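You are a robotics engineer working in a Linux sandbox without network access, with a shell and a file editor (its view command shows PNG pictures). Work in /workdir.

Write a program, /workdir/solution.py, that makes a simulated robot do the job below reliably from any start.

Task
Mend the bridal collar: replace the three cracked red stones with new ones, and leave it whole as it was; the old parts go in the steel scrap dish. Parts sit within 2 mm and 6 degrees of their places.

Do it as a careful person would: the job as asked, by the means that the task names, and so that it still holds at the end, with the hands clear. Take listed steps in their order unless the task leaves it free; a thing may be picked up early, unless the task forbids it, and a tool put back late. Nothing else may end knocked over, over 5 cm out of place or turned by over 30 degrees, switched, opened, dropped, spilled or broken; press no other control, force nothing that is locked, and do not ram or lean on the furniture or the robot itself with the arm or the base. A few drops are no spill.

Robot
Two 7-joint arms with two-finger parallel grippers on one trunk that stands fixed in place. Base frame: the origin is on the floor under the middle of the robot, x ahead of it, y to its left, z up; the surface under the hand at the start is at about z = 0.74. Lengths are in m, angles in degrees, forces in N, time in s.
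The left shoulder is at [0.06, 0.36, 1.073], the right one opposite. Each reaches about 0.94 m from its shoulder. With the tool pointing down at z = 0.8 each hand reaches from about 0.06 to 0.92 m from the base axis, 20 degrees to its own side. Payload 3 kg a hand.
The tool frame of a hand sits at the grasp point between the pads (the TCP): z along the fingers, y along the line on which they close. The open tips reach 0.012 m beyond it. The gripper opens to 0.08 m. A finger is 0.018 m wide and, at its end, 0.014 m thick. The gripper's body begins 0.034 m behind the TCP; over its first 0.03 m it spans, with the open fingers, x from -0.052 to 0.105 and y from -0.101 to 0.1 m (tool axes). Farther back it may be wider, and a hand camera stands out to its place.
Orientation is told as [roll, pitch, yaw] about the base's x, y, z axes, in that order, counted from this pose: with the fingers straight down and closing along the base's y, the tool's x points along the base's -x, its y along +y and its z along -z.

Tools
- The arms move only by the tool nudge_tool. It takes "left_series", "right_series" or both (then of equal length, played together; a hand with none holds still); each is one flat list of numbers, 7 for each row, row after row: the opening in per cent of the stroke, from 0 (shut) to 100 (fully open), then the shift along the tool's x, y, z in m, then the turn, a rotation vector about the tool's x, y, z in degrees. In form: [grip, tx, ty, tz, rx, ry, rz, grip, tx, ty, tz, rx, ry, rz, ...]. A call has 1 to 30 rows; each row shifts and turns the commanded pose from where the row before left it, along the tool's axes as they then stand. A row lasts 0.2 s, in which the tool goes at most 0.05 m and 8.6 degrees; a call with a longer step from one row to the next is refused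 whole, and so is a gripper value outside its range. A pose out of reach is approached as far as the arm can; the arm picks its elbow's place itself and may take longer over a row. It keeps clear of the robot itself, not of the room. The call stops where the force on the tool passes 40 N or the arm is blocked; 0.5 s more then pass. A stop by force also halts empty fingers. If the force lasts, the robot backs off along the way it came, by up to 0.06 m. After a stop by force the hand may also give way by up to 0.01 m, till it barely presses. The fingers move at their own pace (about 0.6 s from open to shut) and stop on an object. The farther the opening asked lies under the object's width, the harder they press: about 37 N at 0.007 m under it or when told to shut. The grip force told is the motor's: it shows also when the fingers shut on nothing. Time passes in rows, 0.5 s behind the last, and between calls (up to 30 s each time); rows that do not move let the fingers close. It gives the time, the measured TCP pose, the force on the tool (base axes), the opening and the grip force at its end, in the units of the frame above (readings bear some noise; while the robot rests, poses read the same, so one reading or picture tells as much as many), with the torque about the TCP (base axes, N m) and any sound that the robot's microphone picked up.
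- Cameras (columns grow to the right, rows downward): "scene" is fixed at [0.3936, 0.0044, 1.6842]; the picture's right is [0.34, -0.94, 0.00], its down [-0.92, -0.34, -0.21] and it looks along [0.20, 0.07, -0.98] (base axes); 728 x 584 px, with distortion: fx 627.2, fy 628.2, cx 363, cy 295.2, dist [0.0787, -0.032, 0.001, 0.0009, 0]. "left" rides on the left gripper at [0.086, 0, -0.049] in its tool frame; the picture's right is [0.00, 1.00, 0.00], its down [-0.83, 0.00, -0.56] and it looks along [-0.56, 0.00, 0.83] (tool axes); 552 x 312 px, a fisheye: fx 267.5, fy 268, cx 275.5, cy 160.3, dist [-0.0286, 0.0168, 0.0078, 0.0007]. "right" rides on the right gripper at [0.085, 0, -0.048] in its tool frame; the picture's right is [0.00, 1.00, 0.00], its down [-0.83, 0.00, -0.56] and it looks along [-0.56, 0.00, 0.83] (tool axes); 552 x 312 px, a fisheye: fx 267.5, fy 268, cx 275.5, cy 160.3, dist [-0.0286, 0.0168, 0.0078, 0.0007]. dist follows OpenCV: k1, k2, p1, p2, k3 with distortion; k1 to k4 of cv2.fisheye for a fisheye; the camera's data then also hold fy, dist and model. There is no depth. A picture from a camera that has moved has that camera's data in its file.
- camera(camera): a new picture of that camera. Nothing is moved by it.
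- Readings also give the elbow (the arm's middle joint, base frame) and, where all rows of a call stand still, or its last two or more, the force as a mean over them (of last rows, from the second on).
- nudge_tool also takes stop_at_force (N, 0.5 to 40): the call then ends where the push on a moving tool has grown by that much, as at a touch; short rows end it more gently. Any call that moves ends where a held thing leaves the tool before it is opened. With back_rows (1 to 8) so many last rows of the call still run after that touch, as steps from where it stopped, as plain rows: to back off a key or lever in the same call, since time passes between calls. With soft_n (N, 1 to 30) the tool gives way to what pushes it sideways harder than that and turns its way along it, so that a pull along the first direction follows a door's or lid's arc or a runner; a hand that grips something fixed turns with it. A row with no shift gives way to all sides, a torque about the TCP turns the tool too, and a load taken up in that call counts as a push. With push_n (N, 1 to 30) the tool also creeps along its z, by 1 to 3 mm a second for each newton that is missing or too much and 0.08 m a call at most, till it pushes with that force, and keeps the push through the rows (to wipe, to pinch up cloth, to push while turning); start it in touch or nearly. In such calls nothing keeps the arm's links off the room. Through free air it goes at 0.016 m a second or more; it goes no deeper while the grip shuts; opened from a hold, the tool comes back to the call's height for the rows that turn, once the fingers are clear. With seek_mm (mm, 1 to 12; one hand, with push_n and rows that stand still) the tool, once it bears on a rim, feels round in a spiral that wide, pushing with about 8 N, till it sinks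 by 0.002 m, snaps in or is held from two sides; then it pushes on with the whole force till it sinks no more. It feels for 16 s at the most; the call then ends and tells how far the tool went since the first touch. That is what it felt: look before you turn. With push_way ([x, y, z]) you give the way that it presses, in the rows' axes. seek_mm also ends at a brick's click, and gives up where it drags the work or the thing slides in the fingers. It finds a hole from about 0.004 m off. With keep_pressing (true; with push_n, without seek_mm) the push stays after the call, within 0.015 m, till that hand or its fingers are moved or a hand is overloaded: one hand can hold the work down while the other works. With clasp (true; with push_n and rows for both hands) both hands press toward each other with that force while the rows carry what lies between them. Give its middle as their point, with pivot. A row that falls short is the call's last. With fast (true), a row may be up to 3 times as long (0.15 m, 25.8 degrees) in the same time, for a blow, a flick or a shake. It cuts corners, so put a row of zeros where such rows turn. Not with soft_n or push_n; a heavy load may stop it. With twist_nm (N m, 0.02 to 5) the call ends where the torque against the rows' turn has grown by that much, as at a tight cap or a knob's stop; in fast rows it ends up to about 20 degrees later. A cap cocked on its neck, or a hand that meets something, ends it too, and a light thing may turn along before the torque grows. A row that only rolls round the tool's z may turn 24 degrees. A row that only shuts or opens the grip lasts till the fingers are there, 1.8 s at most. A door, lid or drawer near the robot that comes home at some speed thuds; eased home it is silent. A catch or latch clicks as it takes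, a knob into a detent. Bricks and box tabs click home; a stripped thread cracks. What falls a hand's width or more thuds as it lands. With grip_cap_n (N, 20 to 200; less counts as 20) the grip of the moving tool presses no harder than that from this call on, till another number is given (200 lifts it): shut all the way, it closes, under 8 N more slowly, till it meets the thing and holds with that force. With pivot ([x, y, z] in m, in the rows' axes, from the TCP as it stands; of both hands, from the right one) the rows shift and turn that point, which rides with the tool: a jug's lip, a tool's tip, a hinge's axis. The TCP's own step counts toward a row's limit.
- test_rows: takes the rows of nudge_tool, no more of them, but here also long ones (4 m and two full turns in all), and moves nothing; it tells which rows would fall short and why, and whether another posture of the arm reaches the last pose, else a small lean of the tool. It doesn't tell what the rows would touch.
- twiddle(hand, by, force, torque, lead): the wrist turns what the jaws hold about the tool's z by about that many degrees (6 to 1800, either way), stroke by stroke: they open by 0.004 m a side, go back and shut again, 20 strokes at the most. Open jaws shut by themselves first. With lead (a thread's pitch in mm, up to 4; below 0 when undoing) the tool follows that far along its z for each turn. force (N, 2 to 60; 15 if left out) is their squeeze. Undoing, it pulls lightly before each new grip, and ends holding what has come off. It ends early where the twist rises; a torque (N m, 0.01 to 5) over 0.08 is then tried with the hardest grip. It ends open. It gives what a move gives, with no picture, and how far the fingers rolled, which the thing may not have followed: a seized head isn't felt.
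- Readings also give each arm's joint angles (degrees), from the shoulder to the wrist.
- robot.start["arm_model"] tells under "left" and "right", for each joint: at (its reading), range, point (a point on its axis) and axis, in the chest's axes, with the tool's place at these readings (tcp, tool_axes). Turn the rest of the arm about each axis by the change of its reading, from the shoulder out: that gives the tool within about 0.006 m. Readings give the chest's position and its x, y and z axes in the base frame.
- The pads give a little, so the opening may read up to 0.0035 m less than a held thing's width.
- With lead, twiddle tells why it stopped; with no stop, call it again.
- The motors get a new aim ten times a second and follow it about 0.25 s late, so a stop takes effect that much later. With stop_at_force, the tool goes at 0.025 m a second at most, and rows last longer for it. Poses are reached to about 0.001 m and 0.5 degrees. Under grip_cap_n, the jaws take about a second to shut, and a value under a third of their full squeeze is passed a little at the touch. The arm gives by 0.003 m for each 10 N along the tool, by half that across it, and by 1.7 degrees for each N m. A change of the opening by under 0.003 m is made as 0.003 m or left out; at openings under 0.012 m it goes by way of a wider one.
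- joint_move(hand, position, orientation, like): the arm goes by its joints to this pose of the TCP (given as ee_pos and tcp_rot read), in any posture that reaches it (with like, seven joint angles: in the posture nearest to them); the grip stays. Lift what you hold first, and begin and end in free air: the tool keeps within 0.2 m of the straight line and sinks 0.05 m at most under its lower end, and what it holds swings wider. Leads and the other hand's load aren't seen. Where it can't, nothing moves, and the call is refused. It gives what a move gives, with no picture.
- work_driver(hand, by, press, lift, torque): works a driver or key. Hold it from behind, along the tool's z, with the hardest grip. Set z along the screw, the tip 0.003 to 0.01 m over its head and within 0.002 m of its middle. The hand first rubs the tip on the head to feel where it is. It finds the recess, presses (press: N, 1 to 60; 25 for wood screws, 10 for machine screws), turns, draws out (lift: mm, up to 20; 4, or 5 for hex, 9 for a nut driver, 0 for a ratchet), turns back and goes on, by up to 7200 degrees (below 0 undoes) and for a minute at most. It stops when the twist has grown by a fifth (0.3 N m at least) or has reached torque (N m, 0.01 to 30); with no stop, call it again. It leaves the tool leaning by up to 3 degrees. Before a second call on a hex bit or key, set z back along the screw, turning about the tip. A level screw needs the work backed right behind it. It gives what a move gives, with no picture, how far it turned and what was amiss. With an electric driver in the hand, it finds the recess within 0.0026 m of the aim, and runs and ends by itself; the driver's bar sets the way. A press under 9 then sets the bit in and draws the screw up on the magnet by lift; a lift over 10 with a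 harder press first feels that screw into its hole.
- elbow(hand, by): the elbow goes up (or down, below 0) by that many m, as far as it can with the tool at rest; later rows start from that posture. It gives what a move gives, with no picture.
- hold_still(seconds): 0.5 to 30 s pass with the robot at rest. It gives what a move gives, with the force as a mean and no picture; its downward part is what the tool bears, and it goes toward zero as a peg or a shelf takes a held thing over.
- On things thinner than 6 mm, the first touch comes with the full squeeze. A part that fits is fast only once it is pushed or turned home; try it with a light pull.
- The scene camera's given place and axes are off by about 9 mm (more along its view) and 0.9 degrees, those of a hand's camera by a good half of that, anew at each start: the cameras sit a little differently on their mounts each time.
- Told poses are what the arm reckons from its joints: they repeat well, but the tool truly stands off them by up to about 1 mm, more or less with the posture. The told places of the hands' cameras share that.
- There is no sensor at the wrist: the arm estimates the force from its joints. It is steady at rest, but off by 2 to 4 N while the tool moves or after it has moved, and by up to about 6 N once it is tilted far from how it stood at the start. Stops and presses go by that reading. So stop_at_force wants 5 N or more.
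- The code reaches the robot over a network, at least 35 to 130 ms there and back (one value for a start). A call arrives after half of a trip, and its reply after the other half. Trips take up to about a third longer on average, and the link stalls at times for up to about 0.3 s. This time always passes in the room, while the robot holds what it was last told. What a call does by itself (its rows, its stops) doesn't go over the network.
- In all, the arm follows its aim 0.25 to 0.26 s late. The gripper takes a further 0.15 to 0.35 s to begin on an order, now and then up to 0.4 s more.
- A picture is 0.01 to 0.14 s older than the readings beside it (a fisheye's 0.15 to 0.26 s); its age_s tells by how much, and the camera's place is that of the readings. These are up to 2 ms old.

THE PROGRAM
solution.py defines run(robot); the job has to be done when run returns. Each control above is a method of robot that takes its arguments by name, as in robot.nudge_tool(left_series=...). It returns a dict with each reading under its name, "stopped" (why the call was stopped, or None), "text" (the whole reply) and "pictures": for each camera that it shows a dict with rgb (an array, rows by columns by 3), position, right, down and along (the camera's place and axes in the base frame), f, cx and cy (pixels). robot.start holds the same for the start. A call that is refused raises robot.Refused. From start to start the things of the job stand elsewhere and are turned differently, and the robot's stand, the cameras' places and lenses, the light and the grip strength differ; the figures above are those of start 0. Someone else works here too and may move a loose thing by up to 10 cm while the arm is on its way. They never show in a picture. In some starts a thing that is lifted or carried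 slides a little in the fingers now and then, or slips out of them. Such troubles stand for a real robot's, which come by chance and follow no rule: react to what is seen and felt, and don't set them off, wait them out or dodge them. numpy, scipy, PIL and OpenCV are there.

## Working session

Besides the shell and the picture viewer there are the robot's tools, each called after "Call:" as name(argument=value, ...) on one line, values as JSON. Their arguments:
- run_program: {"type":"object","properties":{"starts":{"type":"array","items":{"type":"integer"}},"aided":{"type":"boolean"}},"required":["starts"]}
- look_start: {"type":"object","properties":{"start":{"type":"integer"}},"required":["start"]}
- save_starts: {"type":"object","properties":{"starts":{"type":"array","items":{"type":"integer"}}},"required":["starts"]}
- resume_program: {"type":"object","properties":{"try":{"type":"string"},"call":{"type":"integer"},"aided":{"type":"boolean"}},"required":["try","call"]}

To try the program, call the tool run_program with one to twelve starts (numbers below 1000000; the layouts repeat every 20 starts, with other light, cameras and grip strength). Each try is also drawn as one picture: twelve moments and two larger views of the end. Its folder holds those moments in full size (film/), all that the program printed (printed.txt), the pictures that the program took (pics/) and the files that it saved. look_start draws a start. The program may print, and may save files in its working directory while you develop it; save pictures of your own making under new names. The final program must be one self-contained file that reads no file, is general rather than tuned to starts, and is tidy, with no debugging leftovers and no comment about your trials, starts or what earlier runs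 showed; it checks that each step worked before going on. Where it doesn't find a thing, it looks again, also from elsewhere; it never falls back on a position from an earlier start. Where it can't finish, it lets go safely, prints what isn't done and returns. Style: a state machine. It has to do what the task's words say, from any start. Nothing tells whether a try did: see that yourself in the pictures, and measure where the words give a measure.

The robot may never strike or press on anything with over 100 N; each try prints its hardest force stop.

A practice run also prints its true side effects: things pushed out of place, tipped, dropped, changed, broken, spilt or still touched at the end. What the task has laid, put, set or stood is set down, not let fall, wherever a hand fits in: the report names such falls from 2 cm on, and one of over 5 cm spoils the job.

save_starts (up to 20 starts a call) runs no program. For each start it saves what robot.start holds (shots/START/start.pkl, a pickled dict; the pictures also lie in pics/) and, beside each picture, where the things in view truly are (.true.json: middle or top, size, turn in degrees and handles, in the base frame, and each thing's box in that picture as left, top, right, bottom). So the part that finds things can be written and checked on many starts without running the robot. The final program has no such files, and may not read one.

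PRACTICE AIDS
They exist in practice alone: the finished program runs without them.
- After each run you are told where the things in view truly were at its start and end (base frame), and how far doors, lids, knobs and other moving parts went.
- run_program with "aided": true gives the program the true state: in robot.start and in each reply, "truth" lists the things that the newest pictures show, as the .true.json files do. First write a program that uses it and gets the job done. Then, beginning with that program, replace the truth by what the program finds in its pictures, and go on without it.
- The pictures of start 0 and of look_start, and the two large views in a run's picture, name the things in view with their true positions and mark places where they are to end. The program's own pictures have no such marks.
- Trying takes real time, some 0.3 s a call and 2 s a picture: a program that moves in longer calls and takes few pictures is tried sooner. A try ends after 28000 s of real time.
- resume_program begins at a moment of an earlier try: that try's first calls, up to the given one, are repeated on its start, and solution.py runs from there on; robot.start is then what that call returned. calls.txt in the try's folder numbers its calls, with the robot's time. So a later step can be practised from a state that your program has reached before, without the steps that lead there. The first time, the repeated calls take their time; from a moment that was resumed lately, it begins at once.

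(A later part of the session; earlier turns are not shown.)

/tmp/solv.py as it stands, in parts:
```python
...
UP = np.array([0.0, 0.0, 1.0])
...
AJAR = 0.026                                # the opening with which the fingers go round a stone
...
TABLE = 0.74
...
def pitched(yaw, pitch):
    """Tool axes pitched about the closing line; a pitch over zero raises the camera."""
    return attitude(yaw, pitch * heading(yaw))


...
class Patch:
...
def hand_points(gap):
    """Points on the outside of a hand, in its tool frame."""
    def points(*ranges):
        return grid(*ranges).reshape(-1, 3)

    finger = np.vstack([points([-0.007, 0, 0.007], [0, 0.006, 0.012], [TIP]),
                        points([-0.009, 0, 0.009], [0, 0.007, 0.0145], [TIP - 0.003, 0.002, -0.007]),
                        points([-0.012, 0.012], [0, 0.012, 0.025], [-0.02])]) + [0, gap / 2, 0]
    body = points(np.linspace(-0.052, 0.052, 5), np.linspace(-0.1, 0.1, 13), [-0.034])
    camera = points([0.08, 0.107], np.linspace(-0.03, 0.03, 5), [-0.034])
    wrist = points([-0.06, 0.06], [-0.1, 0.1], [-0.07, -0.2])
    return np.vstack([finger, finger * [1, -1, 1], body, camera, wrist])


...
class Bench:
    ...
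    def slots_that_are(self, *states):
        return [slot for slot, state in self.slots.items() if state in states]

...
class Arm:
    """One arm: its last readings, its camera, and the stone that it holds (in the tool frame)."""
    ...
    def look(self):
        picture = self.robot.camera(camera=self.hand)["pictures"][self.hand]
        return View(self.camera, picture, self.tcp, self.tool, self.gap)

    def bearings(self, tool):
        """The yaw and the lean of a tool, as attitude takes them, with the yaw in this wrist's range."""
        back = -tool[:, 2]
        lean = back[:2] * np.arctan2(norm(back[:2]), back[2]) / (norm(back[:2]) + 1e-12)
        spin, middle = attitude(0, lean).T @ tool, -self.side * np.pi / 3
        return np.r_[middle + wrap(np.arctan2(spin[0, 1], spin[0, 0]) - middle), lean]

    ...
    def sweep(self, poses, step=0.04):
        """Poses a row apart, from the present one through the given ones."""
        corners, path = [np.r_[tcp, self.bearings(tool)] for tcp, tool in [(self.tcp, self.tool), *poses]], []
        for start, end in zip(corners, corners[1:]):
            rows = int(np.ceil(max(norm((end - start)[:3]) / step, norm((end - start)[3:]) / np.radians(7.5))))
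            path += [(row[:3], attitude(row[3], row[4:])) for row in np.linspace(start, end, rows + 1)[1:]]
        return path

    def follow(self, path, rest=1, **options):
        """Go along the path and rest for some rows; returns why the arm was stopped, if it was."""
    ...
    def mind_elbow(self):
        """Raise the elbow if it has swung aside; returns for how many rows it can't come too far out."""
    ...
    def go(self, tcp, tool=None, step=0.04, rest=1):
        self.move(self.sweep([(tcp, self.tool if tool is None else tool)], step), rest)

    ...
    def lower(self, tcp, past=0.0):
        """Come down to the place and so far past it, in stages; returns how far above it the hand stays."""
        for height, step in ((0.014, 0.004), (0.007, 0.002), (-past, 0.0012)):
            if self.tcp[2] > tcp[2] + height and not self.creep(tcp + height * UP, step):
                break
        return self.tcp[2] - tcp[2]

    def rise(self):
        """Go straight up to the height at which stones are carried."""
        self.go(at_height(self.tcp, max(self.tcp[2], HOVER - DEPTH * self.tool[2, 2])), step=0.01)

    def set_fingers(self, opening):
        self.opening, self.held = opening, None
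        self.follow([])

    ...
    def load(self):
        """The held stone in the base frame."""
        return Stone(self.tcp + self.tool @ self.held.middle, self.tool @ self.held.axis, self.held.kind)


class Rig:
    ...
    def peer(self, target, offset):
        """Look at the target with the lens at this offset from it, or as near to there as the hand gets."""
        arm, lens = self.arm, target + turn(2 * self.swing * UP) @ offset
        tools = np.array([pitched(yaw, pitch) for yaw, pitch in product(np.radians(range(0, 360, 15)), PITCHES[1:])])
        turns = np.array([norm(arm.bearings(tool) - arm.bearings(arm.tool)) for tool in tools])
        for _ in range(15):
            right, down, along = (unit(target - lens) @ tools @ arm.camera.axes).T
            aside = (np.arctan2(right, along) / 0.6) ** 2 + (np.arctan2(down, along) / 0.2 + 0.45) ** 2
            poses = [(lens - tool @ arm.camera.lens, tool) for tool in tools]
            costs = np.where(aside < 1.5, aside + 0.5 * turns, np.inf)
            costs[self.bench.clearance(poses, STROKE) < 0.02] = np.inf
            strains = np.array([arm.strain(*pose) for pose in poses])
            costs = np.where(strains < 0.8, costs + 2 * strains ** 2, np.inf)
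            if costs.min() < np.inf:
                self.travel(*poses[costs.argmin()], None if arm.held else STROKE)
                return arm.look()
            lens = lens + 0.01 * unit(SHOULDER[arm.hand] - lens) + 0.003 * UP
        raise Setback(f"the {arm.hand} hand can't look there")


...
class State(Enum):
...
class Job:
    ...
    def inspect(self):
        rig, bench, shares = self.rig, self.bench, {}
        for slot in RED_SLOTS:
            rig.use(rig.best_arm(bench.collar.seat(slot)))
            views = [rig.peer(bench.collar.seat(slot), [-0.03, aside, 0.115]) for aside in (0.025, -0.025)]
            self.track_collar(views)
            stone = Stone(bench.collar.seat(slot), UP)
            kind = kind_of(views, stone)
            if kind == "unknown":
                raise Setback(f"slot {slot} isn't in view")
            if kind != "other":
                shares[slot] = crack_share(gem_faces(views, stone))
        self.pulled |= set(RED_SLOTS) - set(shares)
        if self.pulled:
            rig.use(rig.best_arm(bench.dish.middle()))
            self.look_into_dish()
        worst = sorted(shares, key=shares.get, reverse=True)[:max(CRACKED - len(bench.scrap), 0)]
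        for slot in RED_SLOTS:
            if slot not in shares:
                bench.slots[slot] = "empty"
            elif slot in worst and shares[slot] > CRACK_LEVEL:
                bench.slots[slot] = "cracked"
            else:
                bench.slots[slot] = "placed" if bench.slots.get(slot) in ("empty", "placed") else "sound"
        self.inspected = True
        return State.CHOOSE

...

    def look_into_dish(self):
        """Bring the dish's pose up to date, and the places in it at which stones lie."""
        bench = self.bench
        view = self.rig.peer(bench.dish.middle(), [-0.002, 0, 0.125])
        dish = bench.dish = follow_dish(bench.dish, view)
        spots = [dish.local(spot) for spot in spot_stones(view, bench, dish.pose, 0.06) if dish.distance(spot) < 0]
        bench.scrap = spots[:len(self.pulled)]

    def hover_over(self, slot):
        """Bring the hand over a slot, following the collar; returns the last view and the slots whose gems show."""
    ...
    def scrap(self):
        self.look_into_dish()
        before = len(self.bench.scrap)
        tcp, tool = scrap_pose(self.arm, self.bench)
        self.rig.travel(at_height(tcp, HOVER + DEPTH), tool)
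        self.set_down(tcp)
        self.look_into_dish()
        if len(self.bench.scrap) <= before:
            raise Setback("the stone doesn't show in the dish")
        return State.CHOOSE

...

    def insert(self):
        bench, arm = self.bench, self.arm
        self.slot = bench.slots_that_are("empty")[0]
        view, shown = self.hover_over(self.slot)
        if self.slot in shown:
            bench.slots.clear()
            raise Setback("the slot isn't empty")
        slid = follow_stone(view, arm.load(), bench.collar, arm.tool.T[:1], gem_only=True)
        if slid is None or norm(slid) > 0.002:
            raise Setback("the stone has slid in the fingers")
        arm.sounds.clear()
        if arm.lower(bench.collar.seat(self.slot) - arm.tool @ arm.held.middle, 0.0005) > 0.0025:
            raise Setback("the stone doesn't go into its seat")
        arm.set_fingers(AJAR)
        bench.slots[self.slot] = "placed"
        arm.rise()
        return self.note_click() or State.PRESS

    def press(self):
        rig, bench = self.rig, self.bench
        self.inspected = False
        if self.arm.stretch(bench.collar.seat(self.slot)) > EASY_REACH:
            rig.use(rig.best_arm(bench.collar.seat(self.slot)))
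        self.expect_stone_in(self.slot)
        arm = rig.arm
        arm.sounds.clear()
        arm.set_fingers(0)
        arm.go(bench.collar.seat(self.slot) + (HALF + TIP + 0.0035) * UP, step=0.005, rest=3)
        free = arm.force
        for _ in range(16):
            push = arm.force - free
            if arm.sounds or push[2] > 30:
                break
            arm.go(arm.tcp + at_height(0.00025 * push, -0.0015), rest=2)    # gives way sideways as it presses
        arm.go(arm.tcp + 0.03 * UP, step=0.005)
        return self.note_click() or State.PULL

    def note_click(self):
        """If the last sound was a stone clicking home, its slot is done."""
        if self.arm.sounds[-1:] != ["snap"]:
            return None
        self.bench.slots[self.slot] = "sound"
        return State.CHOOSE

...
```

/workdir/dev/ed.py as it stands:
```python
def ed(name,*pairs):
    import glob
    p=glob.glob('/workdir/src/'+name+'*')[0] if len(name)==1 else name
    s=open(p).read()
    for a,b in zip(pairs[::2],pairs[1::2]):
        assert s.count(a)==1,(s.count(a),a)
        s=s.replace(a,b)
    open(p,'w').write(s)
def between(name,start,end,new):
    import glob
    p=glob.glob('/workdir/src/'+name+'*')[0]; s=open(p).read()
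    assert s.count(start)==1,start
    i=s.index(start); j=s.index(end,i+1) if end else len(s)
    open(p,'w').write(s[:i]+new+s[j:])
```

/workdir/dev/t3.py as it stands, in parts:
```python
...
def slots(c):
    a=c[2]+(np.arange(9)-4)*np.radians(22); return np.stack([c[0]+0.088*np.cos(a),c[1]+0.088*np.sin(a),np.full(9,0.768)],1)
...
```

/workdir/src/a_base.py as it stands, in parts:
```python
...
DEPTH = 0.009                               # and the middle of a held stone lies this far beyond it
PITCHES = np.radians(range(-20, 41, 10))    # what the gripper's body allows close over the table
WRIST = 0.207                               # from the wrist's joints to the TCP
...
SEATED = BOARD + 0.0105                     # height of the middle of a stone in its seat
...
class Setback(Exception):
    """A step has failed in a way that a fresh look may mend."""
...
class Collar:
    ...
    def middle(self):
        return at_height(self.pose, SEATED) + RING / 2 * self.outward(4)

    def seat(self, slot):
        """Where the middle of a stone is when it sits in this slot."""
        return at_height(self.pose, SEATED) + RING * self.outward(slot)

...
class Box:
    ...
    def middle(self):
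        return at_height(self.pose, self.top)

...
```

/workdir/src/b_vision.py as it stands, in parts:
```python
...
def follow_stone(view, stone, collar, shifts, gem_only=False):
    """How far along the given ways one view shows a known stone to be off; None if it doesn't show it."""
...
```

```bash
cd /workdir; awk '/EXAMINE t=564.7/,/EXAMINE t=667/' runs/016_start8/out.txt | cut -c1-220; echo; awk '/EXAMINE t=137.1/,/RECOVER t=226/' runs/016_start8/out.txt | cut -c1-220; echo; awk '/EXAMINE t=355/,/RECOVER t=444/' runs/016_start8/out.txt | cut -c1-220
```

```text
EXAMINE t=564.7 #91 left
    fit #93 ([478.5, 206.0, 749.1], 180, 'unknown', 0.0) true ('red stone', [479.0, 206.0, 748.0], 180)
PICK t=572.6 #94 left
    lower left [478.0, 209.0, 756.5] off [0.1, -0.1, 0.1] yaw/lean [-80.0, -4.0, 20.0] held None F [-0.4, -0.8, 0.8] q [-24.2, 32.4, 38.6, 148.4, 20.0, -1.7, -91.6]
STAGE t=586.7 #95 left
    lower left [440.2, 207.1, 756.5] off [-0.5, -0.5, -0.3] yaw/lean [0.0, 40.0, 0.0] held [0.2, -0.0, 9.1] F [-1.5, -0.4, 2.5] q [14.9, 33.2, 2.6, 123.9, 11.2, 61.9, 9.0]
EXAMINE t=600.9 #95 left
    fit #97 ([424.4, 206.3, 749.1], 180, 'unknown', 0.0) true None
PICK t=606.3 #98 left
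    lower left [426.8, 208.3, 756.4] off [-0.1, -0.1, 0.5] yaw/lean [-140.0, 16.0, 13.0] held None F [-0.9, -1.4, -0.3] q [-15.5, 25.9, 30.2, 146.7, 8.9, 23.1, -134.7]
STAGE t=622.7 #99 left
    lower left [399.7, 204.9, 756.7] off [0.1, 0.4, -0.2] yaw/lean [-30.0, 35.0, -20.0] held [0.4, -0.0, 9.5] F [0.5, -1.6, 0.4] q [17.6, 30.6, 7.5, 129.7, -7.8, 60.5, 2.0]
EXAMINE t=636.5 #99 left
    fit #101 ([386.5, 213.8, 748.4], 180, 'unknown', 0.0) true None
PICK t=641.9 #102 left
    lower left [387.9, 209.8, 756.2] off [0.4, -0.7, 0.7] yaw/lean [-70.0, 14.0, -37.0] held None F [1.4, 0.3, -0.6] q [23.6, 27.2, 9.0, 137.0, -33.3, 55.3, -8.2]
STAGE t=654.9 #103 left
    664.5 [] stopped in row 8 (left hand): the force on the tool changed by as much as w [396.0, 160.4, 758.5] [-1.0, 0.7, 1.6] gap 0.017
    lower left [396.6, 160.1, 757.9] off [-0.6, 0.3, 0.6] yaw/lean [-150.0, 17.0, 10.0] held [-1.1, 0.0, 9.2] F [-1.0, 0.7, 1.6] q [-11.2, 26.1, 33.1, 147.7, 3.4, 23.2, -132.6]
EXAMINE t=667.7 #103 left

EXAMINE t=137.1 #36 left
    fit #38 ([613.8, 164.9, 758.2], 142, 'unknown', 0.0) true ('red stone', [613.0, 165.0, 758.0], 138)
    block [600.5, 258.4, -23.7] []
PICK t=145.3 #39 left
    lower left [613.5, 166.4, 766.6] off [0.2, 0.7, -0.0] yaw/lean [-80.0, -2.0, 10.0] held None F [1.1, -0.6, -0.2] q [-8.0, 39.0, 23.9, 120.1, -16.1, 20.4, -54.2]
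STAGE t=157.9 #40 left
    167.9 [] stopped in row 8 (left hand): the force on the tool changed by as much as w [428.5, 103.0, 756.1] [2.5, 0.2, -0.7] gap 0.017
    lower left [428.9, 102.8, 756.5] off [-0.4, 0.2, -0.4] yaw/lean [-120.0, -20.0, -35.0] held [-0.7, -0.0, 9.1] F [2.5, 0.2, -0.7] q [47.2, 29.9, -2.1, 132.3, -56.9, 46.6, -24.2]
EXAMINE t=171.4 #40 left
    fit #42 ([431.0, 107.5, 749.9], 93, 'unknown', 0.0) true ('red stone', [431.0, 108.0, 749.0], 90)
PICK t=179.1 #43 left
    lower left [431.9, 108.8, 758.1] off [-0.1, -0.0, -0.3] yaw/lean [-122.0, 5.0, 8.0] held None F [0.0, 1.0, 0.2] q [3.6, 27.6, 24.4, 144.2, -6.1, 11.5, -90.8]
STAGE t=194.1 #44 left
    lower left [428.8, 102.6, 755.7] off [-0.4, -1.5, -0.4] yaw/lean [-120.0, -20.0, -35.0] held [-0.1, 0.0, 8.8] F [1.9, 0.6, -0.9] q [48.2, 30.1, -3.0, 132.0, -55.7, 46.3, -25.2]
EXAMINE t=205.7 #44 left
    fit #46 ([431.2, 107.2, 746.2], 0, 'new', 0.02) true ('red stone', [430.0, 105.0, 748.0], 0)
PICK t=213.4 #47 left
    follow #47 [-1.3, -2.4, 0.0] true ([-1.2, -2.2, 0.0], 0)
    lower left [429.8, 104.8, 757.0] off [0.3, 0.4, 0.4] yaw/lean [-0.0, -0.0, -0.0] held None F [-0.1, -0.5, 0.3] q [39.7, 24.8, -3.6, 144.3, 7.0, 10.8, 29.6]
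INSERT t=224.8 #48 left
    track #48 2 [3, 4, 5, 6, 7, 8] moved 0.3 err [[-0.3, -0.6], [-0.6, -1.0]]
    follow #48 [-2.6, -2.5, 0.0] true ([-0.4, -0.5, -2.9], 0)
  !! SETBACK INSERT the stone has slid in the fingers #48
RECOVER t=226.7 #49 left

EXAMINE t=355.4 #63 left
    fit #65 ([520.2, 357.2, 757.2], 0, 'new', 0.06) true ('red stone', [520.0, 357.0, 757.0], 0)
PICK t=363.8 #66 left
    follow #66 [0.1, -0.2, 0.0] true ([-0.2, -0.2, 0.0], 0)
    lower left [520.2, 357.0, 766.0] off [-0.4, 0.2, -0.1] yaw/lean [0.0, -0.0, -0.0] held None F [1.6, -0.9, 0.6] q [9.4, 24.3, -6.8, 142.7, 12.4, 13.2, -8.7]
INSERT t=374.5 #67 left
    track #67 4 [0, 1, 2, 3] moved 0.4 err [[0.5, -0.7], [0.1, 0.2]]
    follow #67 [0.1, 3.1, -0.0] true ([0.1, 0.0, -1.4], 0)
  !! SETBACK INSERT the stone has slid in the fingers #67
RECOVER t=377.9 #68 left
STAGE t=379.0 #68 left
    387.5 [] stopped in row 8 (left hand): the force on the tool changed by as much as w [430.0, 57.0, 759.1] [0.7, 0.3, 1.0] gap 0.0166
    388.9 [] stopped in row 4 (left hand): the force on the tool changed by as much as w [430.9, 57.3, 759.1] [1.4, 0.0, 1.5] gap 0.0166
    lower left [430.9, 57.4, 756.9] off [0.0, -0.1, 2.2] yaw/lean [-150.0, 0.0, -0.0] held [-0.4, -0.0, 8.9] F [1.4, 0.0, 1.5] q [16.4, 28.8, 18.1, 137.3, -29.3, 17.7, -89.7]
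SURVEY t=391.8 #68 left
    board [632.1, 53.1, -23.8] collar [682.8, 59.9, 3102.3] dish [589.2, -150.1, -21.9] block [598.4, 260.2, -17.4] [] loose [[630.6, 237.6, 769.0], [429.6, 59.1, 748.0], [588.6, 257.1, 769.0], [477.6, 204.6, 748.0]]
EXAMINE t=405.6 #72 right
    fit #74 ([430.4, 57.2, 748.1], 0, 'new', 0.05) true ('red stone', [430.0, 57.0, 748.0], 0)
PICK t=419.6 #75 left
    follow #75 [0.2, 0.4, 0.0] true ([-0.4, -0.2, 0.0], 0)
    lower left [430.7, 57.6, 757.0] off [-0.5, -0.3, 0.5] yaw/lean [-150.0, 0.0, 0.0] held None F [0.9, 1.5, -0.4] q [7.0, 31.2, 25.7, 136.3, -40.9, 19.6, -81.2]
INSERT t=434.8 #76 left
    track #76 4 [0, 1, 2, 3] moved 1.0 err [[0.5, -1.0], [0.1, -0.2]]
    follow #76 [0.1, 1.9, 0.0] true ([0.1, -0.5, -2.0], 0)
    443.3 [] stopped in row 5 (left hand): the force on the tool changed by as much as w [594.6, 63.2, 772.0] [2.0, 0.4, 0.2] gap 0.0166
    444.6 [] stopped in row 3 (left hand): the force on the tool changed by as much as w [594.8, 63.1, 772.0] [1.6, 0.7, 0.1] gap 0.0166
    lower left [594.8, 63.8, 769.0] off [-0.0, -0.7, 3.0] yaw/lean [-92.0, 0.0, -0.0] held [0.6, -0.0, 9.5] F [1.6, 0.7, 0.1] q [15.5, 39.3, 13.2, 111.3, -16.1, 31.2, -52.9]
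  !! SETBACK INSERT the stone doesn't go into its seat #76
RECOVER t=444.6 #77 left
```

```bash
cd /workdir; grep -E "^[A-Z]|fit|SETBACK|follow" runs/016_start1/out.txt | cut -c1-150 | head -60; grep -c . runs/016_start1/out.txt; grep fit runs/016_start1/out.txt | cut -c1-120 | tail -22; cat dev/e7.py
```

```text
SURVEY t=0.0 #0 left
CALIBRATE t=15.0 #4 right
CALIBRATE t=32.0 #11 right
SURVEY t=57.8 #18 left
INSPECT t=72.1 #22 right
PULL t=106.2 #32 right
SCRAP t=125.8 #34 left
EXAMINE t=141.8 #36 left
    fit #38 ([737.4, 331.4, 757.5], 0, 'new', 0.03) true ('red stone', [738.0, 331.0, 757.0], 0)
PICK t=150.5 #39 left
    follow #39 [0.7, 0.1, 0.0] true ([0.6, -0.4, 0.0], 0)
INSERT t=160.8 #40 left
    follow #40 [0.1, 0.2, -0.0] true ([0.0, -0.3, 0.4], 0)
PRESS t=174.8 #41 left
PULL t=189.3 #42 left
SCRAP t=201.8 #44 left
EXAMINE t=217.4 #46 left
    fit #48 ([656.2, 433.1, 747.2], 0, 'new', 0.04) true ('red stone', [656.0, 432.0, 748.0], 0)
PICK t=226.7 #49 left
    follow #49 [-0.7, -0.4, 0.0] true ([-0.2, -1.1, 0.0], 0)
INSERT t=242.1 #50 left
    follow #50 [-0.1, 0.4, -0.0] true ([-0.7, 0.0, 0.3], 0)
  !! SETBACK INSERT the stone doesn't go into its seat #50
RECOVER t=251.1 #51 left
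STAGE t=252.5 #51 left
SURVEY t=264.5 #51 left
EXAMINE t=278.4 #55 right
    fit #57 ([732.5, 352.3, 758.4], 180, 'unknown', 0.0) true ('red stone', [732.0, 352.0, 757.0], 180)
PICK t=291.4 #58 left
STAGE t=306.1 #59 left
EXAMINE t=320.5 #59 left
    fit #61 ([473.8, 188.7, 748.8], 180, 'unknown', 0.0) true ('red stone', [474.0, 189.0, 748.0], 180)
PICK t=326.0 #62 left
STAGE t=342.2 #63 left
EXAMINE t=355.6 #63 left
    fit #65 ([444.4, 199.3, 748.3], 180, 'unknown', 0.0) true None
PICK t=361.5 #66 left
STAGE t=375.3 #67 left
EXAMINE t=387.2 #67 left
    fit #69 ([442.8, 198.5, 748.9], 180, 'unknown', 0.0) true ('red stone', [443.0, 198.0, 748.0], 180)
PICK t=393.3 #70 left
STAGE t=407.1 #71 left
EXAMINE t=418.9 #71 left
    fit #73 ([442.7, 199.1, 748.8], 180, 'unknown', 0.0) true ('red stone', [443.0, 199.0, 748.0], 180)
PICK t=424.8 #74 left
STAGE t=438.6 #75 left
EXAMINE t=450.9 #75 left
    fit #77 ([443.5, 200.2, 748.7], 180, 'unknown', 0.0) true ('red stone', [444.0, 200.0, 748.0], 180)
PICK t=456.9 #78 left
STAGE t=471.7 #79 left
EXAMINE t=484.0 #79 left
    fit #81 ([443.8, 199.3, 749.1], 180, 'unknown', 0.0) true ('red stone', [444.0, 199.0, 748.0], 180)
PICK t=490.1 #82 left
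STAGE t=505.0 #83 left
EXAMINE t=517.2 #83 left
    fit #85 ([443.9, 199.7, 748.6], 180, 'unknown', 0.0) true ('red stone', [444.0, 199.0, 748.0], 180)
PICK t=523.3 #86 left
STAGE t=538.3 #87 left
EXAMINE t=551.3 #87 left
    fit #89 ([444.1, 198.8, 748.8], 180, 'unknown', 0.0) true ('red stone', [444.0, 198.0, 748.0], 180)
232
    fit #77 ([443.5, 200.2, 748.7], 180, 'unknown', 0.0) true ('red stone', [444.0, 200.0, 748.0], 180)
    fit #81 ([443.8, 199.3, 749.1], 180, 'unknown', 0.0) true ('red stone', [444.0, 199.0, 748.0], 180)
    fit #85 ([443.9, 199.7, 748.6], 180, 'unknown', 0.0) true ('red stone', [444.0, 199.0, 748.0], 180)
    fit #89 ([444.1, 198.8, 748.8], 180, 'unknown', 0.0) true ('red stone', [444.0, 198.0, 748.0], 180)
    fit #93 ([442.3, 199.2, 748.8], 180, 'unknown', 0.0) true ('red stone', [442.0, 199.0, 748.0], 180)
    fit #97 ([442.7, 199.9, 748.6], 180, 'unknown', 0.0) true ('red stone', [443.0, 200.0, 748.0], 180)
    fit #101 ([442.5, 199.6, 748.8], 180, 'unknown', 0.0) true ('red stone', [442.0, 199.0, 748.0], 180)
    fit #105 ([443.7, 199.5, 748.6], 180, 'unknown', 0.0) true None
    fit #109 ([443.6, 199.2, 748.3], 180, 'unknown', 0.0) true None
    fit #113 ([442.3, 199.6, 748.7], 180, 'unknown', 0.0) true ('red stone', [442.0, 199.0, 748.0], 180)
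    fit #117 ([444.1, 198.4, 748.9], 180, 'unknown', 0.0) true None
    fit #121 ([443.4, 199.5, 748.5], 180, 'unknown', 0.0) true None
    fit #125 ([443.1, 199.2, 748.8], 180, 'unknown', 0.0) true None
    fit #129 ([443.0, 199.0, 748.8], 180, 'unknown', 0.0) true ('red stone', [443.0, 199.0, 748.0], 180)
    fit #133 ([442.3, 199.2, 748.7], 180, 'unknown', 0.0) true ('red stone', [442.0, 199.0, 748.0], 180)
    fit #137 ([442.8, 199.0, 748.3], 180, 'unknown', 0.0) true ('red stone', [443.0, 199.0, 748.0], 180)
    fit #141 ([442.5, 199.1, 748.4], 180, 'unknown', 0.0) true None
    fit #145 ([442.8, 199.8, 748.5], 180, 'unknown', 0.0) true ('red stone', [443.0, 200.0, 748.0], 180)
    fit #149 ([443.4, 200.0, 748.3], 180, 'unknown', 0.0) true None
    fit #153 ([443.1, 199.7, 748.3], 180, 'unknown', 0.0) true ('red stone', [443.0, 199.0, 748.0], 180)
    fit #157 ([443.0, 199.4, 748.6], 180, 'unknown', 0.0) true None
    fit #161 ([443.3, 199.1, 748.4], 180, 'unknown', 0.0) true None
def st(b,near):
    r=b.r.camera(camera='scene')
    L=sorted(things(r['truth'],'red stone'),key=lambda s:np.linalg.norm(np.array(s['centre'])-near))
    print('   stone',L[0]['centre'],L[0]['tilt'])
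def run(robot):
    b=Bot(robot)
    b.move('right',[0.55,-0.3,1.0],ori(90))
    t=np.array([0.525,0.059,0.7648])
    R=ori(-90)
    b.move('left',t+[0,0,0.06],R,grip=30)
    b.move('left',t+[0,0,0.005],R,step=0.02)
    b.move('left',t,R,step=0.005)
    b.pic('left','open')
    b.move('left',grip=0)
    b.pic('left','shut')
    b.move('left',t+[0,0,0.03],R,step=0.01)
    b.pic('left','up')
    H=np.array([0.52,0.0,0.88])
    RA=np.array([[0,0,1],[-1,0,0],[0,-1,0]],float).T
    RB=np.array([[0,0,1],[1,0,0],[0,1,0]],float).T
    b.move('left',[0.52,0.03,0.88],R)
    b.move('left',H+[0,0.016,0],RA)
    print(b.last['left_joint angles'],b.last['left_elbow'])
    b.move('right',H+[0,-0.09,0],RB,grip=45)
    print(b.last['right_joint angles'],b.last['right_elbow'])
    b.pic('left','far');b.pic('right','far');b.pic('scene')
    b.move('right',H+[0,-0.035,0],RB,step=0.02)
    b.pic('left','near');b.pic('right','near')
    st(b,H)
    b.move('right',H+[0,-0.0095,0],RB,step=0.005)
    b.pic('left','at');b.pic('right','at')
    b.move('right',grip=0)
    b.pic('left','both');b.pic('right','both')
    b.move('left',grip=30)
    b.move('left',H+[0,0.07,0],RA)
    b.pic('left','done');b.pic('right','done')
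    st(b,H)
    b.move('right',[0.52,-0.05,0.86],ori(90))
    b.pic('right','down')
    st(b,H)
    b.save()
```

```bash
cd /workdir; awk '/PULL t=189/,/EXAMINE t=278/' runs/016_start1/out.txt | cut -c1-240; grep -n "t=2[45]" runs/016_start1/calls.txt | head -5; sed -n '150,185p' runs/016_start1/calls.txt | cut -c1-160; ls dev; cat dev/lib0.py | head -60
```

```text
PULL t=189.3 #42 left
    track #42 4 [0, 1, 2, 3, 4, 5] moved 0.9 err [[0.0, -1.0], [0.6, -0.6]]
    lower left [636.8, 76.5, 768.5] off [-0.0, -0.5, -0.2] yaw/lean [-83.0, 0.0, -0.0] held None F [0.1, 0.9, 1.8] q [29.0, 42.6, -2.9, 103.7, 3.6, 34.0, -58.9]
    198.9 ['heard: pop']  [637.2, 76.3, 769.7] [-0.1, 0.5, 5.4] gap 0.0168
    track #43 4 [0, 1, 2, 3] moved 0.9 err [[-0.4, -1.0], [-0.0, -0.7]]
SCRAP t=201.8 #44 left
    lower left [641.0, -90.9, 769.9] off [-0.2, -0.0, 0.4] yaw/lean [-91.0, 0.0, -0.0] held [0.5, 0.0, 8.9] F [-1.1, 0.2, 2.1] q [37.3, 56.7, 0.7, 76.0, -0.6, 47.4, -53.2]
    dish [640.1, -117.8, -23.5] [[640.0, -118.0, 753.0]] [[0.0, 0.0], [-0.7, 28.5]]
EXAMINE t=217.4 #46 left
    fit #48 ([656.2, 433.1, 747.2], 0, 'new', 0.04) true ('red stone', [656.0, 432.0, 748.0], 0)
PICK t=226.7 #49 left
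    follow #49 [-0.7, -0.4, 0.0] true ([-0.2, -1.1, 0.0], 0)
    lower left [655.5, 432.7, 757.0] off [0.2, 0.2, -0.1] yaw/lean [-100.0, -0.0, 0.0] held None F [-0.3, 1.0, 1.0] q [-13.5, 39.1, 6.1, 113.8, -8.1, 27.4, -101.2]
INSERT t=242.1 #50 left
    track #50 4 [0, 1, 2, 3] moved 0.7 err [[-0.9, -1.4], [-0.5, -1.0]]
    follow #50 [-0.1, 0.4, -0.0] true ([-0.7, 0.0, 0.3], 0)
    249.9 [] stopped in row 6 (left hand): the force on the tool changed by as much as w [636.2, 77.7, 771.5] [-0.7, 1.4, 3.5] gap 0.0166
    251.1 [] stopped in row 3 (left hand): the force on the tool changed by as much as w [636.7, 77.3, 771.5] [0.8, 1.3, 3.0] gap 0.0166
    lower left [636.8, 77.2, 768.5] off [-0.1, 0.1, 3.0] yaw/lean [-82.0, -0.0, 0.0] held [-0.3, -0.0, 9.0] F [0.8, 1.3, 3.0] q [20.2, 42.2, 6.0, 104.4, -7.3, 33.6, -51.6]
  !! SETBACK INSERT the stone doesn't go into its seat #50
RECOVER t=251.1 #51 left
STAGE t=252.5 #51 left
    260.5 [] stopped in row 8 (left hand): the force on the tool changed by as much as w [480.9, 90.0, 760.4] [-2.2, -0.9, -0.6] gap 0.0165
    261.8 [] stopped in row 3 (left hand): the force on the tool changed by as much as w [480.8, 90.0, 760.4] [-2.3, -0.9, -1.0] gap 0.0165
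    lower left [480.4, 90.1, 757.0] off [0.4, -0.1, 3.4] yaw/lean [-120.0, -0.0, -0.0] held [-0.3, -0.0, 9.0] F [-2.3, -0.9, -1.0] q [17.7, 29.4, 12.0, 134.3, -19.7, 17.8, -72.9]
SURVEY t=264.5 #51 left
    board [682.3, 84.2, -26.3] collar [723.3, 87.6, 3269.6] dish [638.8, -118.7, -25.6] block [648.6, 293.2, -21.7] [] loose [[730.3, 349.7, 757.0], [640.3, 295.7, 769.0], [478.3, 90.2, 748.0], [682.3, 276.2, 769.0]]
EXAMINE t=278.4 #55 right
150 196.8 s nudge_tool
151 198.0 s nudge_tool
152 198.9 s nudge_tool
153 200.0 s nudge_tool
154 201.8 s nudge_tool
155 201.8 s camera
156 204.5 s nudge_tool
157 204.6 s camera
158 207.0 s nudge_tool
159 208.7 s nudge_tool
160 210.3 s nudge_tool
161 212.5 s nudge_tool
162 213.6 s nudge_tool
163 215.0 s nudge_tool
164 217.4 s nudge_tool
165 217.4 s camera
166 221.3 s nudge_tool
167 221.4 s camera
168 224.4 s nudge_tool
169 224.4 s camera
170 226.7 s nudge_tool
171 226.7 s camera
172 228.3 s elbow
173 231.8 s nudge_tool
174 233.2 s nudge_tool
175 233.2 s camera
176 235.6 s nudge_tool
177 237.2 s nudge_tool
178 239.2 s nudge_tool
179 240.3 s nudge_tool
180 242.1 s nudge_tool
181 244.8 s nudge_tool
182 244.9 s camera
183 246.7 s nudge_tool
184 248.2 s nudge_tool
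185 249.9 s nudge_tool
build.sh
c1.py
c2.py
cal.pkl
cams.pkl
col.pkl
data.py
e1.py
e2.py
e3.py
e4.py
e5.py
e6.py
e7.py
e8.py
ed.py
harness.py
lg.py
lib0.py
mont.py
obs.pkl
stones.pkl
t1.py
t10.py
t11.py
t12.py
t13.py
t14.py
t15.py
t16.py
t17.py
t2.py
t3.py
t4.py
t5.py
t6.py
t7.py
t8.py
t9.py
truthslots.pkl
v1.py
v2.py
vis.py
import numpy as np, cv2, pickle, os, sys
from scipy.spatial.transform import Rotation as Rot
R0 = np.diag([-1.,1.,-1.])
def rpy2R(r): return Rot.from_euler('xyz', r, degrees=True).as_matrix() @ R0
def R2rpy(R): return Rot.from_matrix(R @ R0.T).as_euler('xyz', degrees=True)
def ori(yaw=0,pitch=0,roll=0): return rpy2R([roll,pitch,yaw])
def rv(v): return Rot.from_rotvec(np.radians(v)).as_matrix()
class Bot:
    def __init__(s, robot):
        s.r=robot; s.last=robot.start; s.grip={h:100 for h in('left','right')}; s.log=[]; s.quiet=False
        s.cmd={h:s.pose(h) for h in('left','right')}
    def pose(s,h): return np.array(s.last[h+'_ee_pos']), rpy2R(s.last[h+'_tcp_rot'])
    def heard(s): return ' '.join(l[7:] for l in s.last['text'].split('\n') if l.startswith('heard'))
    def show(s,h,tag='',force=False):
        r=s.last
        if s.quiet and not (tag or r['stopped'] or s.heard()): return
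        print(tag,h[0],r['time_s'],r[h+'_ee_pos'],r[h+'_tcp_rot'],'F',r[h+'_wrist_force'],'gap',r[h+'_finger_gap'],r[h+'_grip_force'],r['stopped'] or '', s.heard())
    def move(s,h,p=None,R=None,grip=None,step=0.04,rstep=8,n=None,tag='',rest=0,**kw):
        p0,Ra=s.cmd[h]
        if R is None: R=Ra
        if p is None: p=p0
        if grip is not None: s.grip[h]=grip
        w=Rot.from_matrix(Ra.T@R).as_rotvec(); d=np.array(p)-p0
        if n is None: n=int(max(1,np.ceil(np.linalg.norm(d)/step),np.ceil(np.degrees(np.linalg.norm(w))/rstep)))
        rows=[]
        for i in range(n):
            Ri=Ra@Rot.from_rotvec(w*i/n).as_matrix()
            rows+= [s.grip[h]]+list(Ri.T@d/n)+list(np.degrees(w)/n)
        rows=[float(x) for x in rows+[s.grip[h],0,0,0,0,0,0]*rest]
        s.cmd[h]=(np.array(p,float),R)
        for i in range(0,len(rows),210):
            s.last=s.r.nudge_tool(**{h+'_series':rows[i:i+210]},**kw)
            if s.last['stopped']: s.cmd[h]=s.pose(h); break
        if 'push_n' in kw: s.cmd[h]=s.pose(h)
        s.show(h,tag)
        return s.last
    def by(s,h,d,**kw): return s.move(h,s.cmd[h][0]+np.array(d),**kw)
    def pic(s,cam,tag=''):
        r=s.r.camera(camera=cam)
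        rec={k:v for k,v in s.last.items() if k not in('pictures','arm_model')}
        rec.update({k:v for k,v in r.items() if k!='pictures'})
        rec['pic']={k:r['pictures'][cam][k] for k in r['pictures'][cam]}; rec['cam']=cam; rec['tag']=tag
        s.log.append(rec); return rec
    def save(s): pickle.dump(s.log,open('log.pkl','wb'))
def things(tr,name): return [t for t in tr if t['name']==name]
def ringcentre(col):
    a=np.radians(col['yaw']+90); return np.array(col['centre'])+0.0205*np.array([np.cos(a),np.sin(a),0])
SH={'left':np.array([0.06,0.36,1.073]),'right':np.array([0.06,-0.36,1.073])}
SIDE={'left':1,'right':-1}
CAMP=np.array([0.0855,0,-0.0485]); CAMA=np.array([-0.5617,0,0.8273])
def lean_ori(yaw,lean=(0,0)):
    return rv([-lean[1],lean[0],0])@ori(yaw)
def split(R,h):
    z=-R[:,2]; s=np.hypot(z[0],z[1]); a=np.degrees(np.arctan2(s,z[2]))
    lean=z[:2]/max(s,1e-9)*a
    Q=rv([-lean[1],lean[0],0]).T@R@R0.T
    yaw=np.degrees(np.arctan2(Q[1,0],Q[0,0])); c=-60*SIDE[h]
    return (yaw-c+180)%360-180+c,lean
def reach(h,p,R):
    d=p-0.207*R[:,2]-SH[h]; z=d@R[:,2]; return np.hypot(np.sqrt(d@d-z*z)-0.088,z)
```

```bash
cd /workdir
cat > dev/e9.py <<'E'

def run(robot):
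    arm=Arm(robot,'left'); arm.opening=AJAR
    for p,yaw in ((45,0),(50,0),(55,0),(60,0),(70,0),(80,0),(-25,-150),(-30,-150),(-35,-150),(-45,-150)):
        tool=pitched(np.radians(yaw),np.radians(p)); xy=np.array([0.42,0.3,0]) if p>0 else np.array([0.40,0.22,0])
        arm.go(xy+0.85*UP,tool); arm.mind_elbow()
        low=(hand_points(AJAR)@tool[2]).min()
        arm.go(xy+(TABLE-low+0.004)*UP,tool)
        s=arm.follow(arm.sweep([(xy+(TABLE+0.005)*UP,tool)],0.002),stop_at_force=7)
        print(p,'model',round(-low*1000,1),'tcp over table',round((arm.tcp[2]-TABLE)*1000,1),bool(s),np.degrees(arm.bearings(arm.tool)).round(1),arm.tcp.round(3))
        arm.go(xy+0.85*UP,tool)
E
dev/build.sh; cat /tmp/solv.py dev/e9.py > solution.py; cat dev/build.sh
```

```text
#!/bin/bash
# build.sh [dev]: concatenate src -> solution.py (with the logging harness if "dev")
cd /workdir
python3 - "$1" <<'P'
import sys,glob
s='\n\n\n'.join(open(f).read().strip('\n') for f in sorted(glob.glob('src/*.py')))+'\n'
open('/tmp/solv.py','w').write(s)
if sys.argv[1]=='dev': s+=open('dev/harness.py').read()
open('solution.py','w').write(s); compile(s,'s','exec')
P
```

Call:
run_program(starts=[1], aided=true)

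```text
start 1: the program ran to its end; ended at 62 s after 41 calls; force stops 0; side effects: none; picture: runs/017_start1/film.png
truly, at the start (base frame, m): bridal collar middle [0.706, 0.084, 0.752], turned -83.0 degrees; red stone middle [0.711, 0.173, 0.76], turned -83.0 degrees; white stone middle [0.679, 0.162, 0.76], turned -83.0 degrees; red stone middle [0.656, 0.432, 0.748], turned 177.0 degrees; green stone middle [0.64, 0.109, 0.76], turned -83.0 degrees; red stone middle [0.738, 0.331, 0.757], turned 90.0 degrees; green stone middle [0.648, 0.044, 0.76], turned -83.0 degrees; red stone middle [0.67, 0.018, 0.76], turned -83.0 degrees; white stone middle [0.699, 0.002, 0.76], turned -83.0 degrees; red stone middle [0.671, 0.378, 0.757], turned -103.0 degrees; cracked red stone middle [0.654, 0.139, 0.76], turned -83.0 degrees; cracked red stone middle [0.637, 0.075, 0.76], turned -83.0 degrees; cracked red stone middle [0.733, -0.001, 0.76], turned -83.0 degrees; dish top [0.64, -0.118, 0.753], turned -91.0 degrees; steel scrap dish middle [0.64, -0.118, 0.758], turned -91.0 degrees; pink stone middle [0.631, 0.292, 0.765], turned 89.0 degrees
truly, at the end (base frame, m): bridal collar middle [0.706, 0.084, 0.752], turned -83.0 degrees; red stone middle [0.711, 0.173, 0.76], turned -83.0 degrees; white stone middle [0.679, 0.162, 0.76], turned -83.0 degrees; red stone middle [0.656, 0.432, 0.748], turned 177.0 degrees; green stone middle [0.64, 0.109, 0.76], turned -83.0 degrees; red stone middle [0.738, 0.331, 0.757], turned 90.0 degrees; green stone middle [0.648, 0.044, 0.76], turned -83.0 degrees; red stone middle [0.67, 0.018, 0.76], turned -83.0 degrees; white stone middle [0.699, 0.002, 0.76], turned -83.0 degrees; red stone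 middle [0.671, 0.378, 0.757], turned -103.0 degrees; cracked red stone middle [0.654, 0.139, 0.76], turned -83.0 degrees; cracked red stone middle [0.637, 0.075, 0.76], turned -83.0 degrees; cracked red stone middle [0.733, -0.001, 0.76], turned -83.0 degrees; dish top [0.64, -0.118, 0.753], turned -91.0 degrees; pink stone middle [0.631, 0.292, 0.765], turned 89.0 degrees; stone holder middle [0.651, 0.292, 0.755], turned -91.0 degrees
45 model 13.6 tcp over table 15.3 True [ 0.1 45.   0.2] [0.42  0.299 0.755]
50 model 18.0 tcp over table 15.3 True [ 0.1 49.8  0.2] [0.42  0.3   0.755]
55 model 23.1 tcp over table 17.6 True [-0.1 55.2 -0.1] [0.42  0.3   0.758]
60 model 28.0 tcp over table 22.6 True [ 0.4 59.6  0.4] [0.42  0.3   0.763]
70 model 37.2 tcp over table 33.7 True [-0.1 69.8 -0.1] [0.421 0.3   0.774]
80 model 46.9 tcp over table 44.0 True [ 0.1 80.1 -0. ] [0.42  0.3   0.784]
-25 model 14.4 tcp over table 15.3 True [-150.1   21.7   12.8] [0.4   0.22  0.755]
-30 model 24.1 tcp over table 15.4 True [-150.    26.    15.2] [0.4   0.22  0.755]
-35 model 33.5 tcp over table 15.3 True [-149.9   30.5   17.2] [0.399 0.22  0.755]
-45 model 51.6 tcp over table 33.1 True [-150.    39.    22.4] [0.4   0.22  0.773]
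```

```bash
cd /workdir/dev; cat ed.py; python3 - <<'E'
from ed import *
ed('a','PITCHES = np.radians(range(-20, 41, 10))','PITCHES = np.radians(range(-30, 51, 10))')
ed('c','''    body = points(np.linspace(-0.052, 0.052, 5), np.linspace(-0.1, 0.1, 13), [-0.034])
    camera = points([0.08, 0.107], np.linspace(-0.03, 0.03, 5), [-0.034])
''','''    body = np.vstack([points(np.linspace(-half, half, 4), np.linspace(-0.1, 0.1, 13), [z])
                      for half, z in ((0.036, -0.034), (0.053, -0.045))])
    camera = np.vstack([points([x], np.linspace(-0.03, 0.03, 5), [z]) for x, z in ((0.075, -0.034), (0.107, -0.058))])
''','PITCHES[1:])])','PITCHES[2:-1])])')
ed('d','''        self.look_into_dish()
        before = len(self.bench.scrap)
''','''        before = len(self.bench.scrap)
''')
between('d','    def insert(self):','    def press(self):','''    def insert(self):
        bench, arm = self.bench, self.arm
        self.slot = bench.slots_that_are("empty")[0]
        for _ in range(3):
            view, shown = self.hover_over(self.slot)
            if self.slot in shown:
                bench.slots.clear()
                raise Setback("the slot isn't empty")
            self.track_held(view)
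            arm.sounds.clear()
            if arm.lower(bench.collar.seat(self.slot) - arm.tool @ arm.held.middle, 0.0005) > 0.002:
                self.track_held(arm.look())
            if arm.load().middle[2] < SEATED + 0.0024:
                arm.set_fingers(AJAR)
                bench.slots[self.slot] = "placed"
                arm.rise()
                return self.note_click() or State.PRESS
            arm.rise()
        raise Setback("the stone doesn't go into its seat")

''')
ed('d','''    def look_into_dish(self):''','''    def track_held(self, view):
        """Bring up to date how far the upright stone in the hand has slid down between the fingers."""
        arm = self.arm
        slid = follow_stone(view, arm.load(), self.bench.collar, UP[None], gem_only=True)
        if slid is None or abs(arm.held.middle[2] - slid[2] - DEPTH) > 0.004:
            raise Setback("the stone has slid in the fingers")
        arm.held.middle = arm.held.middle + slid @ arm.tool

    def look_into_dish(self):''')
E
cd ..; dev/build.sh dev
```

```text
def ed(name,*pairs):
    import glob
    p=glob.glob('/workdir/src/'+name+'*')[0] if len(name)==1 else name
    s=open(p).read()
    for a,b in zip(pairs[::2],pairs[1::2]):
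        assert s.count(a)==1,(s.count(a),a)
        s=s.replace(a,b)
    open(p,'w').write(s)
def between(name,start,end,new):
    import glob
    p=glob.glob('/workdir/src/'+name+'*')[0]; s=open(p).read()
    assert s.count(start)==1,start
    i=s.index(start); j=s.index(end,i+1) if end else len(s)
    open(p,'w').write(s[:i]+new+s[j:])
```

Call:
run_program(starts=[8,16], aided=true)

```text
start 8: the program ran to its end; ended at 346 s after 275 calls; force stops 0; side effects: none; picture: runs/018_start8/film.png
truly, at the start (base frame, m): bridal collar middle [0.662, 0.062, 0.752], turned -93.0 degrees; red stone middle [0.683, 0.149, 0.76], turned -93.0 degrees; white stone middle [0.65, 0.143, 0.76], turned -93.0 degrees; red stone middle [0.479, 0.206, 0.748], turned 34.0 degrees; green stone middle [0.602, 0.098, 0.76], turned -93.0 degrees; red stone middle [0.613, 0.165, 0.758], turned 37.0 degrees; green stone middle [0.599, 0.032, 0.76], turned -93.0 degrees; red stone middle [0.616, 0.003, 0.76], turned -93.0 degrees; white stone middle [0.642, -0.017, 0.76], turned -93.0 degrees; red stone middle [0.52, 0.357, 0.757], turned 29.0 degrees; cracked red stone middle [0.621, 0.125, 0.76], turned -93.0 degrees; cracked red stone middle [0.594, 0.065, 0.76], turned -93.0 degrees; cracked red stone middle [0.675, -0.026, 0.76], turned -93.0 degrees; dish top [0.59, -0.151, 0.753], turned -91.0 degrees; pink stone middle [0.58, 0.259, 0.765], turned 89.0 degrees; steel scrap dish middle [0.59, -0.151, 0.758], turned -91.0 degrees
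truly, at the end (base frame, m): bridal collar middle [0.664, 0.06, 0.752], turned -93.0 degrees; red stone middle [0.684, 0.148, 0.76], turned -93.0 degrees; white stone middle [0.651, 0.142, 0.76], turned -93.0 degrees; red stone middle [0.479, 0.206, 0.748], turned 34.0 degrees; green stone middle [0.603, 0.097, 0.76], turned -93.0 degrees; red stone middle [0.613, 0.165, 0.758], turned 37.0 degrees; green stone middle [0.6, 0.031, 0.76], turned -93.0 degrees; red stone middle [0.617, 0.002, 0.76], turned -93.0 degrees; white stone middle [0.643, -0.019, 0.76], turned -93.0 degrees; red stone middle [0.52, 0.357, 0.757], turned 29.0 degrees; cracked red stone middle [0.622, 0.124, 0.761], turned -79.0 degrees; cracked red stone middle [0.595, 0.064, 0.76], turned -93.0 degrees; cracked red stone middle [0.675, -0.028, 0.76], turned -93.0 degrees; dish top [0.59, -0.151, 0.753], turned -91.0 degrees; pink stone middle [0.58, 0.259, 0.765], turned 89.0 degrees; stone holder middle [0.6, 0.259, 0.755], turned -91.0 degrees
Pull: the stone doesn't come out.
Pull: the stone doesn't come out.
Pull: the stone doesn't come out.
Pull: the stone doesn't come out.
Pull: the stone doesn't come out.
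Pull: the stone doesn't come out.
Pull: the stone doesn't come out.
Not done: 0 of 3 cracked stones are in the dish; slots still to be mended: {2: 'cracked', 4: 'cracked', 8: 'cracked'}.

start 16: the program ran to its end; ended at 378 s after 290 calls; force stops 0; side effects: none; picture: runs/018_start16/film.png
truly, at the start (base frame, m): bridal collar middle [0.758, -0.098, 0.752], turned -97.0 degrees; red stone middle [0.785, -0.012, 0.76], turned -97.0 degrees; white stone middle [0.752, -0.015, 0.76], turned -97.0 degrees; red stone middle [0.677, 0.195, 0.757], turned -44.0 degrees; green stone middle [0.7, -0.057, 0.76], turned -97.0 degrees; red stone middle [0.674, 0.238, 0.757], turned 36.0 degrees; green stone middle [0.692, -0.122, 0.76], turned -97.0 degrees; red stone middle [0.706, -0.152, 0.76], turned -97.0 degrees; white stone middle [0.731, -0.175, 0.76], turned -97.0 degrees; red stone middle [0.675, 0.04, 0.757], turned -121.0 degrees; cracked red stone middle [0.722, -0.031, 0.76], turned -97.0 degrees; cracked red stone middle [0.69, -0.089, 0.76], turned -97.0 degrees; cracked red stone middle [0.763, -0.187, 0.76], turned -97.0 degrees; dish top [0.696, -0.283, 0.753], turned -89.0 degrees; steel scrap dish middle [0.696, -0.283, 0.758], turned -89.0 degrees; pink stone middle [0.669, 0.127, 0.765], turned 91.0 degrees
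truly, at the end (base frame, m): bridal collar middle [0.758, -0.098, 0.752], turned -96.0 degrees; red stone middle [0.783, -0.012, 0.76], turned -96.0 degrees; white stone middle [0.75, -0.016, 0.76], turned -96.0 degrees; red stone middle [0.677, 0.195, 0.757], turned -44.0 degrees; green stone middle [0.699, -0.059, 0.76], turned -96.0 degrees; red stone middle [0.674, 0.238, 0.757], turned 36.0 degrees; green stone middle [0.693, -0.124, 0.76], turned -96.0 degrees; red stone middle [0.708, -0.154, 0.76], turned -96.0 degrees; white stone middle [0.733, -0.176, 0.76], turned -96.0 degrees; red stone middle [0.675, 0.04, 0.757], turned -121.0 degrees; cracked red stone middle [0.721, -0.033, 0.761], turned -95.0 degrees; cracked red stone middle [0.69, -0.091, 0.76], turned -96.0 degrees; cracked red stone middle [0.765, -0.187, 0.76], turned -96.0 degrees; dish top [0.696, -0.283, 0.753], turned -89.0 degrees; steel scrap dish middle [0.696, -0.283, 0.758], turned -89.0 degrees
Pull: the stone doesn't come out.
Pull: the stone doesn't come out.
Pull: the stone doesn't come out.
Pull: the stone doesn't come out.
Pull: the stone doesn't come out.
Pull: the stone doesn't come out.
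Pull: the stone doesn't come out.
Not done: 0 of 3 cracked stones are in the dish; slots still to be mended: {2: 'cracked', 4: 'cracked', 8: 'cracked'}.
```

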